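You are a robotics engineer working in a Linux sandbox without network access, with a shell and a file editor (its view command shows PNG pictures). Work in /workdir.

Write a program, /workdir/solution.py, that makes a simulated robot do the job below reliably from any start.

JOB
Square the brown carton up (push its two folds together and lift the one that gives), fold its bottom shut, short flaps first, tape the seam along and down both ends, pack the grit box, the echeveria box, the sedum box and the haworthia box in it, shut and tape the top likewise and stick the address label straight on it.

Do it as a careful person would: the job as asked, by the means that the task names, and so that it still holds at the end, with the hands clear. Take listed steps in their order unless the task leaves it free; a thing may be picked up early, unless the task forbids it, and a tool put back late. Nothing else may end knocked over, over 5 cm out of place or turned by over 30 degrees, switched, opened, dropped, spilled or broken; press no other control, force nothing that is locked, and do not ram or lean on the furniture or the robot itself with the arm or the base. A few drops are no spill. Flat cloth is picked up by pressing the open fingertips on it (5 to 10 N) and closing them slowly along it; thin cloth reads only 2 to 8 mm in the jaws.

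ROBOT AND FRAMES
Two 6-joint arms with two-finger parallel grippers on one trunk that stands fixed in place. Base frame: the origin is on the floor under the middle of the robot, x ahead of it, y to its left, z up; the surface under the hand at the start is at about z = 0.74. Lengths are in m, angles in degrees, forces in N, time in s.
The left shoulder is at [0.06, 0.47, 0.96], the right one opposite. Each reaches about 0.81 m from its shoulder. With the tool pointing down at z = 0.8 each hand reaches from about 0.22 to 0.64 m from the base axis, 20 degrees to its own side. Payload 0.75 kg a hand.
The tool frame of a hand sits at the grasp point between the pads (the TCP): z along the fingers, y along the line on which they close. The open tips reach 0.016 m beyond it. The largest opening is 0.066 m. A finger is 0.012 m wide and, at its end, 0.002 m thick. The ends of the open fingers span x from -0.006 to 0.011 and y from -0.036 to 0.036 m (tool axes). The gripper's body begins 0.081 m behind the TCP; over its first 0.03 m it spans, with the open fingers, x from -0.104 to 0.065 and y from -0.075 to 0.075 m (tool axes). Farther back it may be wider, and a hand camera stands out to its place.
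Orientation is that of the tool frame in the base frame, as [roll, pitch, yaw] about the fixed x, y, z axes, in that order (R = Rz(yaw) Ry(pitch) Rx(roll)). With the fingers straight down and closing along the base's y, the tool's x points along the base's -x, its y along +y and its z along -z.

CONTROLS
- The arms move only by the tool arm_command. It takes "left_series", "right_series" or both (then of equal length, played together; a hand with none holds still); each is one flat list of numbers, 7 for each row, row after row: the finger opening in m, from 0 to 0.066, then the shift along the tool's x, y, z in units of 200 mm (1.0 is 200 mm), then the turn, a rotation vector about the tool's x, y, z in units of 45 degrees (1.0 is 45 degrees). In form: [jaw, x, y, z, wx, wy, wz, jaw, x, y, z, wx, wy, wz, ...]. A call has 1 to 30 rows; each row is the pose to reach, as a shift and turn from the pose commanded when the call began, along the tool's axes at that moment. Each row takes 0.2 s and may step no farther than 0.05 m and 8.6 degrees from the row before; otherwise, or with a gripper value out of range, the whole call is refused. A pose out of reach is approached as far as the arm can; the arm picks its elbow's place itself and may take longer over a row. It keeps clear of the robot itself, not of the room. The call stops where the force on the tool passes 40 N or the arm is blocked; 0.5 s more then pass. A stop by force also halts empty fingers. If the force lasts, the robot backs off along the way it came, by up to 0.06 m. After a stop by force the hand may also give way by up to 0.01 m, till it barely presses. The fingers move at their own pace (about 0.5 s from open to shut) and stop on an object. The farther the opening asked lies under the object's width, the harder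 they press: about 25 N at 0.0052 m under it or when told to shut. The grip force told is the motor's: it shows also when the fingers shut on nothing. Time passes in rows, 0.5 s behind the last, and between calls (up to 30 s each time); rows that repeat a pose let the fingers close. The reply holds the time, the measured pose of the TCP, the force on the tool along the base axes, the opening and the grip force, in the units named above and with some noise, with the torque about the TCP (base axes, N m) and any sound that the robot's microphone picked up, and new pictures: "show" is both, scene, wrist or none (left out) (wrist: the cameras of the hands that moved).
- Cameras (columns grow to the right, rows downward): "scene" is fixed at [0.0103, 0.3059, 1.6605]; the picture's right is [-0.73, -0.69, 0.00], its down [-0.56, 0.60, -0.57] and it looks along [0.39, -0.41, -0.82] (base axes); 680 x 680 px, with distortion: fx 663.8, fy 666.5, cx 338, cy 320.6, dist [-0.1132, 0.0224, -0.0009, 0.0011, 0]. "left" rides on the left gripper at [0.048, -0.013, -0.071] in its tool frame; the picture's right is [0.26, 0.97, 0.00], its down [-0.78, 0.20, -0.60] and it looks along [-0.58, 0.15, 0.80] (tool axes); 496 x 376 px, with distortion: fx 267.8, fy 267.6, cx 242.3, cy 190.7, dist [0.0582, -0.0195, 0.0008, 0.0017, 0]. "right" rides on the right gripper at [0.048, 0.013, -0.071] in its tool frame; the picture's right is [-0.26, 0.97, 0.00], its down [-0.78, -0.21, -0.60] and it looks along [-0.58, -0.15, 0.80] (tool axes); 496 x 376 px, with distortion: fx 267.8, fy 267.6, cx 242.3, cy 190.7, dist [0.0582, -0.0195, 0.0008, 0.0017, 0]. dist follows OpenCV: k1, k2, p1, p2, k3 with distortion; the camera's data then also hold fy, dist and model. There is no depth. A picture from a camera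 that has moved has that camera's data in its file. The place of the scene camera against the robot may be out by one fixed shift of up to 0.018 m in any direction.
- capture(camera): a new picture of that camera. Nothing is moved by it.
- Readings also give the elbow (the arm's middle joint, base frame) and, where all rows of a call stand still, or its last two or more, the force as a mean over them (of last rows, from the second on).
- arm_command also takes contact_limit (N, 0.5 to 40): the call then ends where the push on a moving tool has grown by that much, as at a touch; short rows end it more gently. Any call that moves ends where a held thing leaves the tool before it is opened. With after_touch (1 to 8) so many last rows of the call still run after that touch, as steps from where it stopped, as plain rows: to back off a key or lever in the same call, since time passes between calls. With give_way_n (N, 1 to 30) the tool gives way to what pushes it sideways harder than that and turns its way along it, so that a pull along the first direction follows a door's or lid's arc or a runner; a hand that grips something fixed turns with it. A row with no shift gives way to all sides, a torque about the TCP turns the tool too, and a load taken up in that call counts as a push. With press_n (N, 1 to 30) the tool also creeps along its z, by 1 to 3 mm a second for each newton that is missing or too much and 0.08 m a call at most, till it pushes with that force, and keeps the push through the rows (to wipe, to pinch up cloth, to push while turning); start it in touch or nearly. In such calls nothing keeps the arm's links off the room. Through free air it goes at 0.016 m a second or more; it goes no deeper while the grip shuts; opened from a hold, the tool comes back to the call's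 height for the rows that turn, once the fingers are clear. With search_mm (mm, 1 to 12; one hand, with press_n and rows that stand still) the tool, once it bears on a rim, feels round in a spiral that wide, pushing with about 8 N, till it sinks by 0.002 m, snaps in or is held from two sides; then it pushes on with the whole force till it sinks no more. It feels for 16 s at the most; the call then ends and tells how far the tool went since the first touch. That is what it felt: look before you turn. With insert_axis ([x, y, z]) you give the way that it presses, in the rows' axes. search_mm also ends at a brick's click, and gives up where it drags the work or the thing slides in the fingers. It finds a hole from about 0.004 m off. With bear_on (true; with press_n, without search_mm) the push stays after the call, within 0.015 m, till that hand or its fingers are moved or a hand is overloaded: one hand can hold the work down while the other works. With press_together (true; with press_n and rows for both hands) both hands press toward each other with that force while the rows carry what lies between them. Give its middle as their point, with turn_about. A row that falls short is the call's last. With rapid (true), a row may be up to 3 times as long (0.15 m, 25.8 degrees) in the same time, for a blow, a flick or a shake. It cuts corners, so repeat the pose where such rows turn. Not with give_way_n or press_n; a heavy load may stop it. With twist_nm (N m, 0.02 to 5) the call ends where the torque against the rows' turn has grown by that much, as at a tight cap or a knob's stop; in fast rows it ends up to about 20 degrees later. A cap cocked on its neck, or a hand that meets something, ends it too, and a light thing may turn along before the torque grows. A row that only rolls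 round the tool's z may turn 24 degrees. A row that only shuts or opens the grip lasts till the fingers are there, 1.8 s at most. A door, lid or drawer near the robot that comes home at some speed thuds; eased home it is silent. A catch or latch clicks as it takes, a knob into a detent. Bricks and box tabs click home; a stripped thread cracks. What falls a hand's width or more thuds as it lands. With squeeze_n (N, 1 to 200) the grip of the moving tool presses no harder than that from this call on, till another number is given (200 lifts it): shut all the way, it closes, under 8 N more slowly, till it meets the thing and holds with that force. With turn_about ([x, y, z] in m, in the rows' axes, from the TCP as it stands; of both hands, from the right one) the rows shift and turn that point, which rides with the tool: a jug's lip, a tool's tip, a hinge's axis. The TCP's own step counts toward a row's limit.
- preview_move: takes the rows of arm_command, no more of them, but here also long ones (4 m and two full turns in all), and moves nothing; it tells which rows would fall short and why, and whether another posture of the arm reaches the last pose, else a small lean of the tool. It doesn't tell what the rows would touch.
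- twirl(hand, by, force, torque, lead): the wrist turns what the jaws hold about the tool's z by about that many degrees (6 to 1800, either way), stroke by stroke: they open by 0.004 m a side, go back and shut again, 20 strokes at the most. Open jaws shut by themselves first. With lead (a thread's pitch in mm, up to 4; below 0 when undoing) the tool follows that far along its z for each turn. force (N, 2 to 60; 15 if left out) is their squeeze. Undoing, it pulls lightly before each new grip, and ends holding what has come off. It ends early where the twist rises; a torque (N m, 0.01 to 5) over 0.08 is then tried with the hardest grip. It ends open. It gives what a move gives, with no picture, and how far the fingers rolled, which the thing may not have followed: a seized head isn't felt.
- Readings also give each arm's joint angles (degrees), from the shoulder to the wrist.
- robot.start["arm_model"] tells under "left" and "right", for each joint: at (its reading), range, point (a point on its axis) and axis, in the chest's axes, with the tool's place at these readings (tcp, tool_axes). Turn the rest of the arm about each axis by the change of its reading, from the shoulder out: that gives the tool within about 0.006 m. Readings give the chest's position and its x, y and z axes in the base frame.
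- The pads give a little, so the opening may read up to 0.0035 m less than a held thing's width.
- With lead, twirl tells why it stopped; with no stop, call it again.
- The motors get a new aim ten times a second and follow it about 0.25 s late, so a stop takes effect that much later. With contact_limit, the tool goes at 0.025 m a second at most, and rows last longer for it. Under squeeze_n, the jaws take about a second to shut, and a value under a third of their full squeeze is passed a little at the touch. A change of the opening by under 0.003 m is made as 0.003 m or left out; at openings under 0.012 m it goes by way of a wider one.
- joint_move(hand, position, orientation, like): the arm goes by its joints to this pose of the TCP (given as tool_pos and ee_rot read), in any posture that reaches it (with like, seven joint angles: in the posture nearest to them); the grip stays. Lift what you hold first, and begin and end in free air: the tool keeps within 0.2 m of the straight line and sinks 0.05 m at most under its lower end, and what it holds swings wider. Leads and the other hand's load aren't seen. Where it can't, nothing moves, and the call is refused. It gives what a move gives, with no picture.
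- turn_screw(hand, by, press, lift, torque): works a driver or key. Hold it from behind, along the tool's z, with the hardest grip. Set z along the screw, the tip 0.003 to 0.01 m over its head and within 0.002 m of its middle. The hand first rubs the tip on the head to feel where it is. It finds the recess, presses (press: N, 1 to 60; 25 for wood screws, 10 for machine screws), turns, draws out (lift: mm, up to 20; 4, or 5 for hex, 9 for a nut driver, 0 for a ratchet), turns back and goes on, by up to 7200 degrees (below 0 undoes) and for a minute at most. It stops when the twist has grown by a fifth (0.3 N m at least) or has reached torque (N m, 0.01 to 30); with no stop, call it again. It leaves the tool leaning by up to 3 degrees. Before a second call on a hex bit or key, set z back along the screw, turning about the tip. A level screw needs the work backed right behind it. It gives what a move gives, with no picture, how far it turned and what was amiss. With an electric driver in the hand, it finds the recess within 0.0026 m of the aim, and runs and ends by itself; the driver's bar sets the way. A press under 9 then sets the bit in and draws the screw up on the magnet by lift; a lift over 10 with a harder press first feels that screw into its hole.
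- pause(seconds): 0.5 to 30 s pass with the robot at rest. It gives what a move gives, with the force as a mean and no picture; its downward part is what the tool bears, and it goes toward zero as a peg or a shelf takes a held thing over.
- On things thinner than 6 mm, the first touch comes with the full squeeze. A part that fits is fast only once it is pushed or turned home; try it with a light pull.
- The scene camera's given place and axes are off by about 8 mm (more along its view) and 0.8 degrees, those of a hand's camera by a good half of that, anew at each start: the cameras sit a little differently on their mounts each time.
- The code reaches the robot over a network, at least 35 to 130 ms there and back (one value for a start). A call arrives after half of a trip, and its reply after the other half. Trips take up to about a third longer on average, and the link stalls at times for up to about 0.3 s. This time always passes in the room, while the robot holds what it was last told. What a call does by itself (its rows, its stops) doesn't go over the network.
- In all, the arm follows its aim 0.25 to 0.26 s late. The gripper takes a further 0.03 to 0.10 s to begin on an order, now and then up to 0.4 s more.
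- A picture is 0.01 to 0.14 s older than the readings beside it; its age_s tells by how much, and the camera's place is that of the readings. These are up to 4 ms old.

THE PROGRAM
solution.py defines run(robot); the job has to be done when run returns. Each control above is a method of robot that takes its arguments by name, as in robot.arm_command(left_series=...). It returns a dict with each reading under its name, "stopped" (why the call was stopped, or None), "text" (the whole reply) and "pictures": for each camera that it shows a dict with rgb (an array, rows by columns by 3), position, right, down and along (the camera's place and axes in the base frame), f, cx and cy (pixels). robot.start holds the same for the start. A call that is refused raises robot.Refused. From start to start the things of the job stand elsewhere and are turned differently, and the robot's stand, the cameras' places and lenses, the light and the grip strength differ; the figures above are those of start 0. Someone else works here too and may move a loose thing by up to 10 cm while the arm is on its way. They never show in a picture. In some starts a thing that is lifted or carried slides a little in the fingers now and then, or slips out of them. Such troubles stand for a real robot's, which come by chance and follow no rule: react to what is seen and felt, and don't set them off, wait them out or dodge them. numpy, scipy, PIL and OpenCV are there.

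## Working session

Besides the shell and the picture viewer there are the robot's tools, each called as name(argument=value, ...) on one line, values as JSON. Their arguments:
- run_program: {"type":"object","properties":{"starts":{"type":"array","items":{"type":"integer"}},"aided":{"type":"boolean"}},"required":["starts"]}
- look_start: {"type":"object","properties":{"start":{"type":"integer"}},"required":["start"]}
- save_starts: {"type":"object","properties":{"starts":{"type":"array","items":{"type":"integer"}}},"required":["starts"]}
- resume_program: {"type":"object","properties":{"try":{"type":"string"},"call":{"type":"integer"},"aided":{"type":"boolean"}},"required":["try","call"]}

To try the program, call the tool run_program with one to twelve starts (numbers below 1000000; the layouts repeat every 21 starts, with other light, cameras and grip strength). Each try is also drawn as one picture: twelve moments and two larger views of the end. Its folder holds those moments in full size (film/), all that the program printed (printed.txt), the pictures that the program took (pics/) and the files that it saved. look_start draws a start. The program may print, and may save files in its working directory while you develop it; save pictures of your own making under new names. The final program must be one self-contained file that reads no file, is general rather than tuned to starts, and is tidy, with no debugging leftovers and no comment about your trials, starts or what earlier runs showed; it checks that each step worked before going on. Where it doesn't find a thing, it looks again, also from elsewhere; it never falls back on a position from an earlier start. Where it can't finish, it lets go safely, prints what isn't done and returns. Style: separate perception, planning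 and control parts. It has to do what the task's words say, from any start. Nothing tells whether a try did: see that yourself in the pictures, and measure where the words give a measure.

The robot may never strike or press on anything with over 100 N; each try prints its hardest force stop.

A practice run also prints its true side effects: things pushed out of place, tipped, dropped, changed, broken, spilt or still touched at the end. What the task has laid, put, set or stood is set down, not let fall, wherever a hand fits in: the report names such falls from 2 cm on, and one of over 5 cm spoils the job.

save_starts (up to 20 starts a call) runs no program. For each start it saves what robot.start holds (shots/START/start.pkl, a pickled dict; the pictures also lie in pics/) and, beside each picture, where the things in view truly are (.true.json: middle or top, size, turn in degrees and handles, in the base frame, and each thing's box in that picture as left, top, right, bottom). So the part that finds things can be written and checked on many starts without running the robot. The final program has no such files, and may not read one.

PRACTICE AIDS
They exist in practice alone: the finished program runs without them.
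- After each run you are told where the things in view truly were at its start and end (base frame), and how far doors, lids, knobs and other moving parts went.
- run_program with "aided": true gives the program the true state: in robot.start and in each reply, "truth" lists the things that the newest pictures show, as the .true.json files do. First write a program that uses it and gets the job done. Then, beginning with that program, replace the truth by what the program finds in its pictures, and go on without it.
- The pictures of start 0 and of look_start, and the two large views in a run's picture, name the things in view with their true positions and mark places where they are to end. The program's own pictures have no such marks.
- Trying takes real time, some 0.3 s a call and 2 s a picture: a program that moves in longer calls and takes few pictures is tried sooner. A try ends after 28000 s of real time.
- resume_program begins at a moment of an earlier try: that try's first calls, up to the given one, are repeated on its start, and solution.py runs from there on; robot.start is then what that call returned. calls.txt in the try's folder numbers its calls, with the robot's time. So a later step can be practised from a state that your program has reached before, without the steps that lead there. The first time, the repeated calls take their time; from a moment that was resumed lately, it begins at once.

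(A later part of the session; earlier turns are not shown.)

```bash
cd /workdir; cat tmp/e.py; ls; wc -l src/*; ./go 19 12
```

```text
def trial(robot):
    DEV.tries = 4
    flow(dev_new(robot))
dev
go
lg
old
pics
py
runs
shots
solution.py
src
start0
tmp
    26 src/0_head.py
   194 src/1_geometry.py
   224 src/2a_camera.py
    98 src/2b_things.py
   148 src/2c_matching.py
   260 src/2d_finding.py
   205 src/3a_body.py
   444 src/3b_plans.py
   105 src/3c_boxes.py
   297 src/4_control.py
   755 src/5_job.py
  2756 total
    self.open_flat(jaw, force)
    ~~~~~~~~~~~~~~^^^^^^^^^^^^
  File "/workdir/solution.py", line 2387, in open_flat
    self.raise_fold(base, 34)
    ~~~~~~~~~~~~~~~^^^^^^^^^^
  File "/workdir/solution.py", line 2406, in raise_fold
    self.see_carton()
    ~~~~~~~~~~~~~~~^^
  File "/workdir/solution.py", line 2148, in see_carton
    for name in self.scene.update(views):
                ~~~~~~~~~~~~~~~~~^^^^^^^
TypeError: 'NoneType' object is not iterable
```

```bash
cd /workdir; ls dev; cat go; cat dev/mock.py 2>/dev/null | head -150
```

```text
__pycache__
ba.py
base0.py
build.py
cam.py
chk.py
collect.py
crop.py
data.py
dry.py
dry_more.py
fitmodel.py
harness.py
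hdr.py
kin.py
lay.py
lib.py
mont.py
mot.py
old_ops.py
ops.py
plan_view.py
st.py
sub.py
vw.py
#!/bin/sh
cd /workdir && python3 dev/build.py dev/harness.py tmp/e.py && python3 dev/dry.py $1 2>&1 | tail -${2:-8}
```

```bash
cd /workdir; cat src/5_job.py
```

```text
# ----------------------------------------------------------------------------
# The job
# ----------------------------------------------------------------------------

def check(condition, trouble):
    if not condition:
        raise Failure(trouble)


class Worker:
    """Moving about, looking, and keeping track of the things."""

    def __init__(self, robot):
        self.arms = Arms(robot, Calibration())
        self.scene = Scene()

    @property
    def things(self):
        return self.scene.things

    @property
    def carton(self):
        return self.scene.carton

    @property
    def rim(self):
        return self.scene.carton.rim

    def set_flaps(self, angles):
        self.scene.carton = self.carton.with_flaps(angles)

    def blocks(self, *without):
        unknown = [] if self.scene.table else [Block(vec(0.5, 0, 0.78), np.eye(3), vec(0.6, 1.6, 0.08))]
        return BACKDROP + unknown + self.scene.blocks(*without)

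    def room(self, hand):
        return Room(self.blocks(), self.arms.spheres(OTHER[hand]))

    def idle(self, hands=HANDS):
        """Those of the hands that neither hold nor press on anything."""
        return [hand for hand in hands
                if not self.arms.load[hand].weight and not self.arms.goal(hand).push.any()]

    def reach(self, hand, way, *without, shoo=False):
        """Bring the hand to the start of the way, in the posture that follows it best.
        With `shoo`, the other hand makes room for it."""
        q, comfort = best_posture(hand, way)
        check(comfort > -9, f"the {hand} arm cannot follow its way from {np.round(way[0].p, 2)}")
        if way[0].jaw != self.arms.goal(hand).jaw:
            self.arms.grip(hand, way[0].jaw, rows=1)
        other = self.arms.spheres(OTHER[hand])
        if shoo and Room([], other).gap(*self.arms.spheres(hand, q), table=False) < 0.02:
            self.park(OTHER[hand])
        self.arms.travel(hand, q, self.blocks(*without))

    def park(self, *hands):
        for hand in self.idle(hands or HANDS):
            if np.abs(self.arms.state[hand].q - PARKED[hand]).max() > 5:
                self.arms.travel(hand, PARKED[hand], self.blocks())

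    def view_from(self, hand, goal):
        """The hand's view from a pose, in a list that is empty where there is no such pose."""
        if goal is None:
            return []
        self.reach(hand, [goal], shoo=True)
        return [self.arms.view(hand)]

    def look_at(self, target, aside=0):
        """Views of a place from the idle hands and from the scene camera."""
        views = []
        for hand in self.idle():
            room = Room(self.blocks()) if self.idle([OTHER[hand]]) else self.room(hand)
            views += self.view_from(hand, best_viewpoint(hand, target, aside, room))
        return views + [self.arms.view("scene")]

    def overview(self, turn=0):
        """Views of the whole table."""
        views = []
        for hand, x, y, azimuth, dip, distance in OVERVIEWS:
            self.park(OTHER[hand])
            goal = viewpoint(vec(x, y, TABLE), azimuth + turn, dip, distance)
            if self.idle([hand]) and merit(hand, [goal], self.room(hand)) > 0:
                views += self.view_from(hand, goal)
        self.park()
        return views + [self.arms.view("scene")]

    def survey(self):
        """Calibrate the arms and the cameras, and find everything."""
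        arms, scene, views, wide = self.arms, self.scene, [], []
        self.park()
        for hand in HANDS:
            for q in SURVEY[hand]:
                arms.travel(hand, vec(*q), self.blocks())
                views.append(arms.view(hand))
                wide.append(arms.view("scene"))
            self.park(hand)
        views += [max(wide, key=lambda view: view.free.mean())] + self.overview()
        check(arms.calibration.solve(views), "the pictures share too few features to calibrate by")
        arms.calibration.balance(views)
        for hand in HANDS:
            arms.rest_here(hand)
        scene.table = find_table(views)
        for name in ("flat", "gun", "label", *reversed(BOX_SIZES)):
            if not scene.find(name, views):
                self.search(name)

    def search(self, name):
        """Look for a thing round its last place, and then all over the table."""
        if name in self.things:
            views = self.look_at(self.things[name].centre)
            if self.scene.find(name, self.scene.uncluttered(views), 0.13):
                return
        for turn in (0, 25, -25):
            if self.scene.find(name, self.scene.uncluttered(self.overview(turn))):
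                return
        raise Failure(f"the {name} cannot be found")

    def see_carton(self, *others):
        """Find the carton as it is thought to be, or in one of the other states."""
        for aside in (0, 30, -30):
            views = self.look_at(vec(*self.carton.pose[:2], TABLE + 0.1), aside)
            cover = self.scene.cover(views)
            carton, sureness = max((find_carton(cover, carton) for carton in (self.carton, *others)),
                                   key=lambda found: cover.score(found[0].plates()))
            if sureness > 1:
                self.scene.carton = carton
                for name in self.scene.update(views):
                    with suppress(Failure):
                        self.search(name)
                return views
        raise Failure("the carton cannot be found")

    def arrive(self, ways):
        """Bring the hands to the starts of their ways, with an idle one out of the way."""
        for hand in HANDS:
            if hand not in ways:
                self.park(hand)
        for k, (hand, way) in enumerate(ways.items()):
            self.reach(hand, way, shoo=k == 0)

    def shows_at(self, name, views):
        """The thing as the views show it at its known place; None if they do not."""
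        seen, sureness = self.scene.refit(name, self.scene.uncluttered(views))
        stayed = is_near(pose_of(seen), pose_of(self.things[name]), 0.012, 5 if name == "flat" else 10)
        return seen if sureness > 1 and stayed else None

    def approach(self, name, **ways):
        """Bring the hands to their ways' starts and look at the thing from there.
        False if the thing is no longer where the ways were planned for."""
        self.arrive(ways)
        planned, cameras = self.things[name], (*HANDS, "scene") if name == "flat" else ways
        if seen := self.shows_at(name, map(self.arms.view, cameras)):
            self.things[name] = planned if name == "flat" else seen
            return True
        self.search(name)
        if not is_near(pose_of(self.things[name]), pose_of(planned), 0.008, 3 if name == "flat" else 6):
            return False
        self.arrive(ways)
        return True

    def holds(self, hand, width):
        return width - 0.006 < self.arms.opening(hand) < min(width + 0.012, OPEN - 0.004)

    def let_go(self, hand, *way, jaw=OPEN):
        self.arms.grip(hand, jaw)
        self.arms.load[hand] = Load()
        self.arms.end_trail(hand)
        self.arms.move(**{hand: [replace(goal, jaw=jaw) for goal in way]}, speed=0.1)
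        self.arms.end_trail(hand)


class BoxSteps(Worker):
    """Putting boxes aside and packing them."""
    held_box = None         # the hand, the name and the grasp

    def boxes(self):
        return [name for name in BOX_SIZES if name in self.things]

    def surround(self, hand, name, grasp):
        """Bring the open fingers down round the box; False if it is no longer there."""
        arms = self.arms
        for last in (False, True):
            if not self.approach(name, **{hand: grasp.way(self.things[name])}):
                break
            way = grasp.way(self.things[name])
            arms.move(**{hand: way}, speed=0.08)
            if arms.lag(hand)[2] > -0.012 and (last or self.shows_at(name, [arms.view(hand)])):
                return True
            arms.move(**{hand: way[0]}, speed=0.08)
        return False

    def take_box(self, hand, name, grasp):
        """Lift the box; False if it was not where it had been, or did not stay in the fingers.
        Fingers that come at it far askew only draw it round, for a better grasp."""
        if not self.surround(hand, name, grasp):
            return False
        arms, box = self.arms, self.things[name]
        above, down = (replace(goal, jaw=0.0) for goal in grasp.way(box))
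        opening = arms.grip(hand, 0.0, BOX_SQUEEZE, 6)
        if grasp.askew > 15:
            nearer = down.shifted((above.p - down.p) * vec(0.25, 0.25, 0))
            arms.move(**{hand: [nearer.shifted(0.006 * UP), nearer]}, speed=0.02)
        elif opening > box.size[1] - 0.008:
            held = grasp.held(box.size)
            arms.load[hand] = Load(1.2, held.centre, outline=held.lattice())
            self.held_box = hand, name, grasp
            arms.end_trail(hand)
            arms.move(**{hand: above}, speed=0.08)
            arms.end_trail(hand)
            if self.holds(hand, box.size[1]):
                return True
        elif abs(opening - box.size[2]) < 0.004:
            self.things[name] = on_its_side(box)
        self.held_box = None
        self.let_go(hand, above)
        self.search(name)
        return False

    def put_box(self, way, jaw=OPEN, anyhow=False):
        """Set the held box down at the way's end, or `anyhow` where it meets something on the way.
        False if it was lost before."""
        hand, name, _ = self.held_box
        arms, way, width = self.arms, [replace(goal, jaw=0.0) for goal in way], self.things[name].size[1]
        self.reach(hand, way, name)
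        if self.holds(hand, width):
            arms.move(**{hand: way[:-1]}, speed=0.1)
            if anyhow:
                arms.lower(hand, way[-1], 10)
            else:
                arms.move(**{hand: way[-1].shifted(-0.002 * UP)}, speed=0.05)
                check(arms.lag(hand)[2] > -0.015, f"the {name} box does not go down to its place")
        else:
            way = way[:1] * 2
        held, self.held_box = self.holds(hand, width), None
        self.let_go(hand, *way[-2::-1], jaw=jaw)
        return held

    def put_box_back(self):
        if self.held_box:
            _, name, grasp = self.held_box
            self.put_box(grasp.way(self.things[name]), anyhow=True)

    def transfer(self, name, spots, obstacles):
        """Take a box to the best of the rated spots; False if no hand can."""
        plan = best_transfer(self.things[name], spots, Room(obstacles))
        if plan is not None and self.take_box(plan[0], name, plan[1]):
            if self.put_box(plan[1].settled().way(plan[2])):
                self.things[name] = plan[2]
            else:
                self.search(name)
        return plan is not None

    def put_one_aside(self, area):
        """Take one box out of the area, or from where the carton will bar it; False if none is there."""
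        later = Carton("upright", pose_of(WORK_PLACE), 0, SPREAD_FLAPS).plates()
        for name in self.boxes():
            box, others = self.things[name], self.blocks(name, "flat", "carton")
            if (clash(area, [box], 0.005)
                    or not any(rated_grasps(hand, box, MOVING_GRASPS, Room(others + later))
                               for hand in HANDS)):
                for barred in (self.blocks(name, "flat") + area + later, self.blocks(name) + [box]):
                    if self.transfer(name, spare_spots(box, self.scene.table, Room(barred)),
                                     self.blocks(name)):
                        return True
        return False

    def make_way(self, name):
        """Look at the boxes anew, and put aside the one nearest to this one; False if no hand can."""
        box = self.things[name]
        for other in self.boxes():
            self.search(other)
        barred = Room(self.blocks() + [replace(box, size=box.size + 0.1)])
        nearest = sorted(self.boxes(), key=lambda other: norm(self.things[other].centre - box.centre))
        return any(self.transfer(other, spare_spots(self.things[other], self.scene.table, barred),
                                 self.blocks(other)) for other in nearest)

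    def clear(self, area):
        for _ in range(6):
            if not clash(area, [self.things[name] for name in self.boxes()], 0.005):
                return
            self.put_one_aside(area)
        raise Failure("a box stays in the way")

    def pack(self, name):
        for _ in range(6):
            box, others = self.things[name], self.blocks(name)
            grasps = rated_grasps("right", box, PACKING_GRASPS, Room(others))
            if not grasps:
                check(self.transfer(name, handover_spots(box.size, self.scene.table, Room(others)), others)
                      or self.transfer(name, spare_spots(box, self.scene.table, Room(others)), others)
                      or self.make_way(name), f"no hand can take the {name} box")
            elif self.take_box("right", name, grasps[0][1]):
                way = packing_way(self.rim, list(BOX_SIZES).index(name), grasps[0][1].held(box.size))
                if self.is_packed(name, self.put_box(way, box.size[1] + 0.008)):
                    del self.things[name]
                    return
        raise Failure(f"the {name} box could not be packed")

    def is_packed(self, name, set_down):
        """Whether the box shows in the carton, or was set down there and shows nowhere else."""
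        above = viewpoint(self.rim.at(0, 0, -0.05), self.rim.yaw + 90, 82, 0.28, 24)
        if (box_share(self.arms.view("right"), name, self.rim) > 0.42
                or box_share(*self.view_from("right", above), name, self.rim) > 0.42):
            return True
        try:
            self.search(name)
        except Failure:
            check(set_down, f"the {name} box is lost")
            return True
        return False


class CartonSteps(BoxSteps):
    """Squaring, folding and turning the carton."""
    base = None             # where its lower wall lay when it opened

    def begin(self, **ways):
        """Bring the hands to the starts of their ways, and see that the carton has stayed."""
        self.arrive(ways)
        planned = self.carton.pose
        cover = self.scene.cover([self.arms.view(name) for name in (*ways, "scene")])
        seen, sureness = find_carton(cover, self.carton, rigid=True)
        if sureness < 1 or not is_near(seen.pose, planned, 0.012, 5):
            self.see_carton()
            check(is_near(self.carton.pose, planned, 0.008, 4), "the carton has moved")
            self.arrive(ways)

    def place_flat(self):
        """Clear the table's middle and draw the flat carton there."""
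        effort = 0.02
        for _ in range(12):
            flat = self.things["flat"]
            place = squaring_place(flat, gun_blocks(self.things["gun"]) + [feeder_of(self.things["label"])],
                                   [self.things[name] for name in self.boxes()], effort)
< truncated lines 335-426 >
...     """Slide the standing carton back to the work place, if it has left that."""
        place = pose_of(WORK_PLACE)
        if is_near(self.carton.pose, place, 0.022, 8):
            return
        self.clear(WORK_AREA)
        ways = {hand: shifting_way(hand, self.carton.pose, place, Room(self.blocks("carton")))
                for hand in HANDS}
        self.begin(**ways)
        self.arms.move(**ways, speed=0.04, spin=15)
        self.scene.carton = replace(self.carton, pose=place)
        self.see_carton()
        check(is_near(self.carton.pose, place, 0.025, 10), "the carton is not at the work place")

    def fold_short_flaps(self):
        if max(self.carton.flaps[FAR], self.carton.flaps[NEAR]) > 30:
            return
        self.centre_carton()
        arms, ways = self.arms, {hand: short_flap_way(self.rim, hand) for hand in HANDS}
        self.begin(**ways)
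        arms.move(**{hand: ways[hand][1] for hand in HANDS})
        arms.move(**{hand: ways[hand][2:-3] for hand in HANDS}, speed=0.06)
        arms.pause(10)
        arms.move(**{hand: ways[hand][-3:] for hand in HANDS}, speed=0.06)
        self.set_flaps({RIGHT: 75, LEFT: 75})
        self.see_carton()
        check(min(self.carton.flaps[RIGHT], self.carton.flaps[LEFT]) > 50, "a short flap still stands up")

    def fold_far_flap(self):
        """Ends with the left hand holding that flap over the short ones."""
        arms, rim, start = self.arms, self.rim, self.carton.flaps[FAR]
        enter = [flap_pinch(rim, start, 0.05, back) for back in (0.07, 0)]
        fold = [flap_pinch(rim, angle, 0.0) for angle in np.linspace(start, 39, 5)]
        further = [flap_pinch(rim, angle, 0.0) for angle in (52, 65)]
        wedge = wedge_way(rim)[:3 if max(start, self.carton.flaps[NEAR]) < 30 else 1]
        self.begin(left=enter + fold + further, right=wedge)
        arms.move(left=enter, speed=0.06)
        arms.move(right=wedge, speed=0.06)
        check(arms.grip("left", 0.0) > 0.001, "the fingers have missed the far flap")
        arms.move(left=fold, speed=0.04, spin=20)
        arms.move(right=wedge[::-1], speed=0.08)
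        arms.move(left=further, speed=0.04, spin=20)
        self.set_flaps({FAR: 65})

    def fold_near_flap(self):
        """Ends with the right hand holding that flap down, and the left one free."""
        arms, rim, pinch = self.arms, self.rim, self.arms.goal("left")
        braced = not self.idle(["left"])
        near = near_flap_way(rim, min(self.carton.flaps[NEAR], 55), braced)
        self.reach("right", near, shoo=True)
        arms.move(right=near[1])
        if braced:
            arms.move(right=near[2:-1], left=[against(pinch, goal) for goal in near[2:-1]], speed=0.05)
            arms.move(left=flap_pinch(rim, 42, 0.0), spin=20)
            self.let_go("left", flap_pinch(rim, 42, 0.02, 0.07), jaw=0.02)
        else:
            arms.move(right=near[2:-1], speed=0.05)
        self.set_flaps({FAR: 40, NEAR: 90})
        return near[-1]

    def fold_long_flaps(self):
        """Ends with the left hand holding both flaps down."""
        arms, taped, away = self.arms, self.carton.is_shut, None
        self.centre_carton()
        if not taped:
            if min(self.carton.flaps[FAR], self.carton.flaps[NEAR]) < 30:
                self.fold_far_flap()
            away = self.fold_near_flap()
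        press = seam_press_way(self.rim)
        self.reach("left", press + steady_way(self.rim), shoo=True)
        arms.move(left=press, speed=0.08)
        if away:
            arms.move(right=away)
        self.set_flaps(dict.fromkeys(range(4), 90))
        views = self.look_at(self.rim.at(0, 0, -0.03)) + [arms.view("left")]
        seen, sureness = find_carton(self.scene.cover(views), self.carton, rigid=taped)
        check(arms.lag("left")[2] > -0.012 and min(seen.flaps[FAR], seen.flaps[NEAR]) > 70,
              "the flaps do not lie flat")
        if sureness > 1:
            self.scene.carton = replace(self.carton, pose=seen.pose)

    def turn_over(self):
        if self.carton.stance != "bottom up":
            return
        self.centre_carton()
        self.clear(WORK_AREA)
        ways, before = turning_ways(self.rim, WORK_PLACE), self.carton
        self.begin(**{hand: [goal for way in ways.values() for goal in way[hand]] for hand in HANDS})
        for name, way in ways.items():
            self.arms.move(**way, speed=0.025 if name in ("clamp", "down") else 0.07, spin=30)
        self.scene.carton = Carton("upright", pose_of(WORK_PLACE))
        views = self.see_carton()
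        if tape_share(views, self.rim, -1, np.linspace(0.065, 0.085, 4)) == 0:
            self.scene.carton = replace(before, pose=self.carton.pose)
            raise Failure("the carton has not turned over")

    def spread_flaps(self):
        self.centre_carton()
        arms, ways = self.arms, {hand: spreading_way(self.rim, hand) for hand in HANDS}
        self.begin(**ways)
        arms.move(**{hand: ways[hand][1] for hand in HANDS}, speed=0.08)
        arms.lead(6, **{hand: ways[hand][2:-2] for hand in HANDS})
        arms.pause(5)
        arms.move(**{hand: ways[hand][-2:] for hand in HANDS}, speed=0.06)
        self.scene.carton = replace(self.carton, flaps=SPREAD_FLAPS)
        self.see_carton()
        check(self.carton.flaps[FAR] < -8 and self.carton.flaps[NEAR] < -25, "a long flap still stands up")


class SealingSteps(CartonSteps):
    """Taping and labelling."""
    held_gun = None         # in the tool's axes
    gun_home = None

    def take_gun(self):
        arms = self.arms
        for _ in range(4):
            if self.approach("gun", right=gun_lift(gun_grip(self.things["gun"]))[::-1]):
                up = gun_lift(gun_grip(self.things["gun"]))
                arms.move(right=up[::-1], speed=0.08)
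                arms.grip("right", 0.0, rows=5)
                if self.holds("right", 0.022):
                    break
                self.let_go("right", *up[1:], jaw=0.045)
                self.search("gun")
        else:
            raise Failure("the fingers do not get hold of the tape gun")
        self.gun_home = self.gun_home or self.things["gun"]
        self.hold_gun(gripped_gun())
        arms.end_trail("right")
        arms.move(right=[replace(goal, jaw=0.0) for goal in up], speed=0.04)

    def hold_gun(self, held):
        self.held_gun = held
        outline = np.vstack([block.lattice(0.07) for block in gun_blocks(held)])
        self.arms.load["right"] = Load(GUN_WEIGHT, held.at(*GUN_CENTRE), held.at(*ROLLER), outline)

    def check_gun(self):
        if not self.holds("right", 0.022):
            self.held_gun, self.arms.load["right"] = None, Load()
            raise Failure("the tape gun has left the hand")

    def see_held_gun(self):
        """Hold the gun up beside the carton and see how it sits in the fingers."""
        self.check_gun()
        self.arms.glide("right", gun_goal(self.held_gun, self.rim, *TAPING["bring"][0]), self.blocks("gun"))
        self.check_gun()
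        views = [self.arms.view(name) for name in ("left", "scene")]
        held, sureness = find_held_gun(views, self.arms.pose("right"), gripped_gun())
        if sureness > 1:
            self.hold_gun(held)

    def roll(self, lane, stretch, speed=0.04):
        self.arms.move(right=gun_way(self.held_gun, lane, *TAPING[stretch]), speed=speed, spin=20)
        self.check_gun()

    def roll_and_feel(self, lane, stretch):
        """Roll, and return the lane as it lies by the face that the roller has come to press on."""
        self.roll(lane, stretch)
        goal, moved = self.arms.goal("right"), 0.0
        along = unit(goal.push)
        for _ in range(3):
            step = np.clip(moved - self.arms.lag("right") @ along, -0.015, 0.02) - moved
            if abs(step) < 0.002:
                break
            moved += step
            self.arms.move(right=replace(goal, p=goal.p + moved * along), speed=0.03)
        self.check_roller()
        return replace(lane, centre=lane.centre + moved * along)

    def put_gun_back(self):
        if self.held_gun is None:
            return
        self.check_gun()
        arms, up = self.arms, gun_lift(replace(gun_grip(self.gun_home), jaw=0.0))
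        for goal in (gun_goal(self.held_gun, self.rim, *TAPING["bring"][0]), up[-1]):
            arms.glide("right", goal, self.blocks("gun"))
        arms.move(right=up[:0:-1], speed=0.06)
        arms.lower("right", up[0].shifted(0.002 * UP))
        self.check_gun()
        self.let_go("right", *up[1:], jaw=0.045)
        self.things["gun"], self.gun_home, self.held_gun = self.gun_home, None, None

    def check_roller(self):
        check(norm(self.arms.lag("right")) < 0.013, "the gun's roller has left its way")

    def roll_tape(self):
        """Begins with the left hand holding the flaps down."""
        arms, rim = self.arms, self.rim
        pressed, steady = arms.goal("left"), steady_way(rim)
        self.roll(rim, "bring", 0.12)
        lane = self.roll_and_feel(rim, "start")
        lane = self.roll_and_feel(lane, "climb")
        self.roll(lane, "first half")
        self.check_roller()
        arms.move(left=[pressed.shifted(0.02 * UP), pressed.shifted(rim.way(-0.02, 0.06, 0.03), jaw=0.0)]
                  + steady, speed=0.08)
        arms.leave_by("left", 0.04 * UP)
        lane = self.roll_and_feel(lane, "second half")
        for deeper in (0, 0.005):
            arms.heard = ""
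            self.roll(replace(lane, centre=lane.at(deeper, 0, 0)), "descend", 0.025)
            if "rip" in arms.heard:
                break
        arms.heard = ""
        self.roll(lane, "cut")
        if "snap" not in arms.heard:
            self.roll(lane, "cut deeper")
        self.roll(lane, "leave", 0.1)
        arms.move(left=steady[::-1], speed=0.08)
        arms.trail.clear()

    def bare_stretch(self):
        """Look where tape is missing; None if nowhere."""
        views = self.see_carton()
        views += self.view_from("right", end_viewpoint(self.rim, self.room("right")))
        for end, where in ((0, "along the seam"), (-1, "down the left end"), (1, "down the right end")):
            share = tape_share(views, self.rim, end)
            if share is not None and share <= 0.7:
                return where
        return None

    def seal(self):
        if self.carton.is_shut and not self.bare_stretch():
            return
        self.fold_long_flaps()
        self.take_gun()
        self.see_held_gun()
        try:
            self.roll_tape()
        except Failure:
            self.arms.leave_by("right", 0.08 * UP)
            raise
        self.put_gun_back()
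        where = self.bare_stretch()
        check(not where, f"the tape does not run {where}")

    def take_label(self):
        """Peel the label off; returns the ways to go on by."""
        arms, room = self.arms, Room(self.blocks("label", "feeder", "carton"))
        self.park("right")
        self.search("label")
        self.park("right")
        ways = max((label_ways(self.things["label"], self.rim, roll, twist)
                    for twist in (0, -10, -20, -30, -40) for roll in (-90, 90)),
                   key=lambda ways: min(merit("left", sum(ways.values(), []), room), 0.5))
        self.reach("left", sum(ways.values(), []))
        arms.move(left=ways["enter"], speed=0.06)
        arms.grip("left", 0.0, rows=5)
        arms.move(left=ways["peel"], speed=0.04)
        return ways

    def stick_label(self):
        self.centre_carton()
        arms, ways, rim = self.arms, self.take_label(), self.rim
        arms.move(left=ways["bring"], speed=0.08)
        arms.move(left=ways["lay"], speed=0.03)
        self.reach("right", [label_press(rim, 0.03, 0.03, rise=0.06), label_press(rim, -0.04, 0.03)])
        arms.move(right=[label_press(rim, 0.03, 0.03, rise=0.01), label_press(rim, 0.03, 0.03)], speed=0.05)
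        arms.move(left=ways["leave"], speed=0.03)
        arms.end_trail("left")
        arms.move(right=[label_press(rim, x, 0.03, rise=rise) for x, rise in
                         ((0.03, 0.012), (0, 0.012), (0, 0), (0, 0.012), (-0.038, 0.012), (-0.038, 0),
                          (-0.038, 0.06))], speed=0.05)
        views, rim = self.see_carton(), self.rim
        label, sureness = find_label(views, poses_round(rim.at(0, LABEL_SIDE, 0), 0.04, 0.005,
                                                        rim.yaw - 90 + np.arange(-30, 31, 5)),
                                     rim.centre[2] + CARD - TABLE)
        check(sureness > 1, "the label is not on the carton")
        if abs(wrap(label.yaw - rim.yaw, 180)) < 80:
            print("The label sits askew.")


class Job(SealingSteps):
    """The steps in their order, each tried again where it fails."""

    def steps(self):
        return [("find the things", self.survey),
                ("square the carton up", self.square),
                ("stand it bottom up", self.stand),
                ("fold the short bottom flaps", self.fold_short_flaps),
                ("shut and tape the bottom", self.seal),
                ("turn the carton over", self.turn_over),
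                ("spread the top flaps", self.spread_flaps),
                *((f"pack the {name} box", partial(self.pack, name)) for name in BOX_SIZES),
                ("see where the carton stands", self.see_carton),
                ("fold the short top flaps", self.fold_short_flaps),
                ("shut and tape the top", self.seal),
                ("stick the label on", self.stick_label),
                ("take the hands away", self.park)]

    def withdraw(self):
        """Back out of whatever the hands are at, and put back what they hold."""
        for action in (self.arms.retrace, self.put_box_back, self.put_gun_back, self.park):
            try:
                action()
            except Exception as failure:
                print(f"While backing out, {failure}.")

    def review(self):
        """See how things stand after a failure, with empty hands."""
        self.put_box_back()
        self.put_gun_back()
        if self.carton:
            stood = Carton("bottom up", pose_of(WORK_PLACE), self.carton.skew)
            self.see_carton(*[stood] * (self.carton.stance == "lying"))
        elif "flat" in self.things:
            self.search("flat")
        if self.gun_home:
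            self.search("gun")

    def attempt(self, what, step, tries=4):
        for k in range(tries):
            self.arms.trail.clear()
            try:
                if k:
                    self.review()
                step()
                return True
            except Exception as failure:
                print(f"Could not {what}: {failure}.")
                self.withdraw()
        return False


def run(robot):
    job = Job(robot)
    steps = job.steps()
    while steps and job.attempt(*steps[0]):
        del steps[0]
    print("Not done: " + "; ".join(what for what, _ in steps) + "." if steps else "The job is done.")
```

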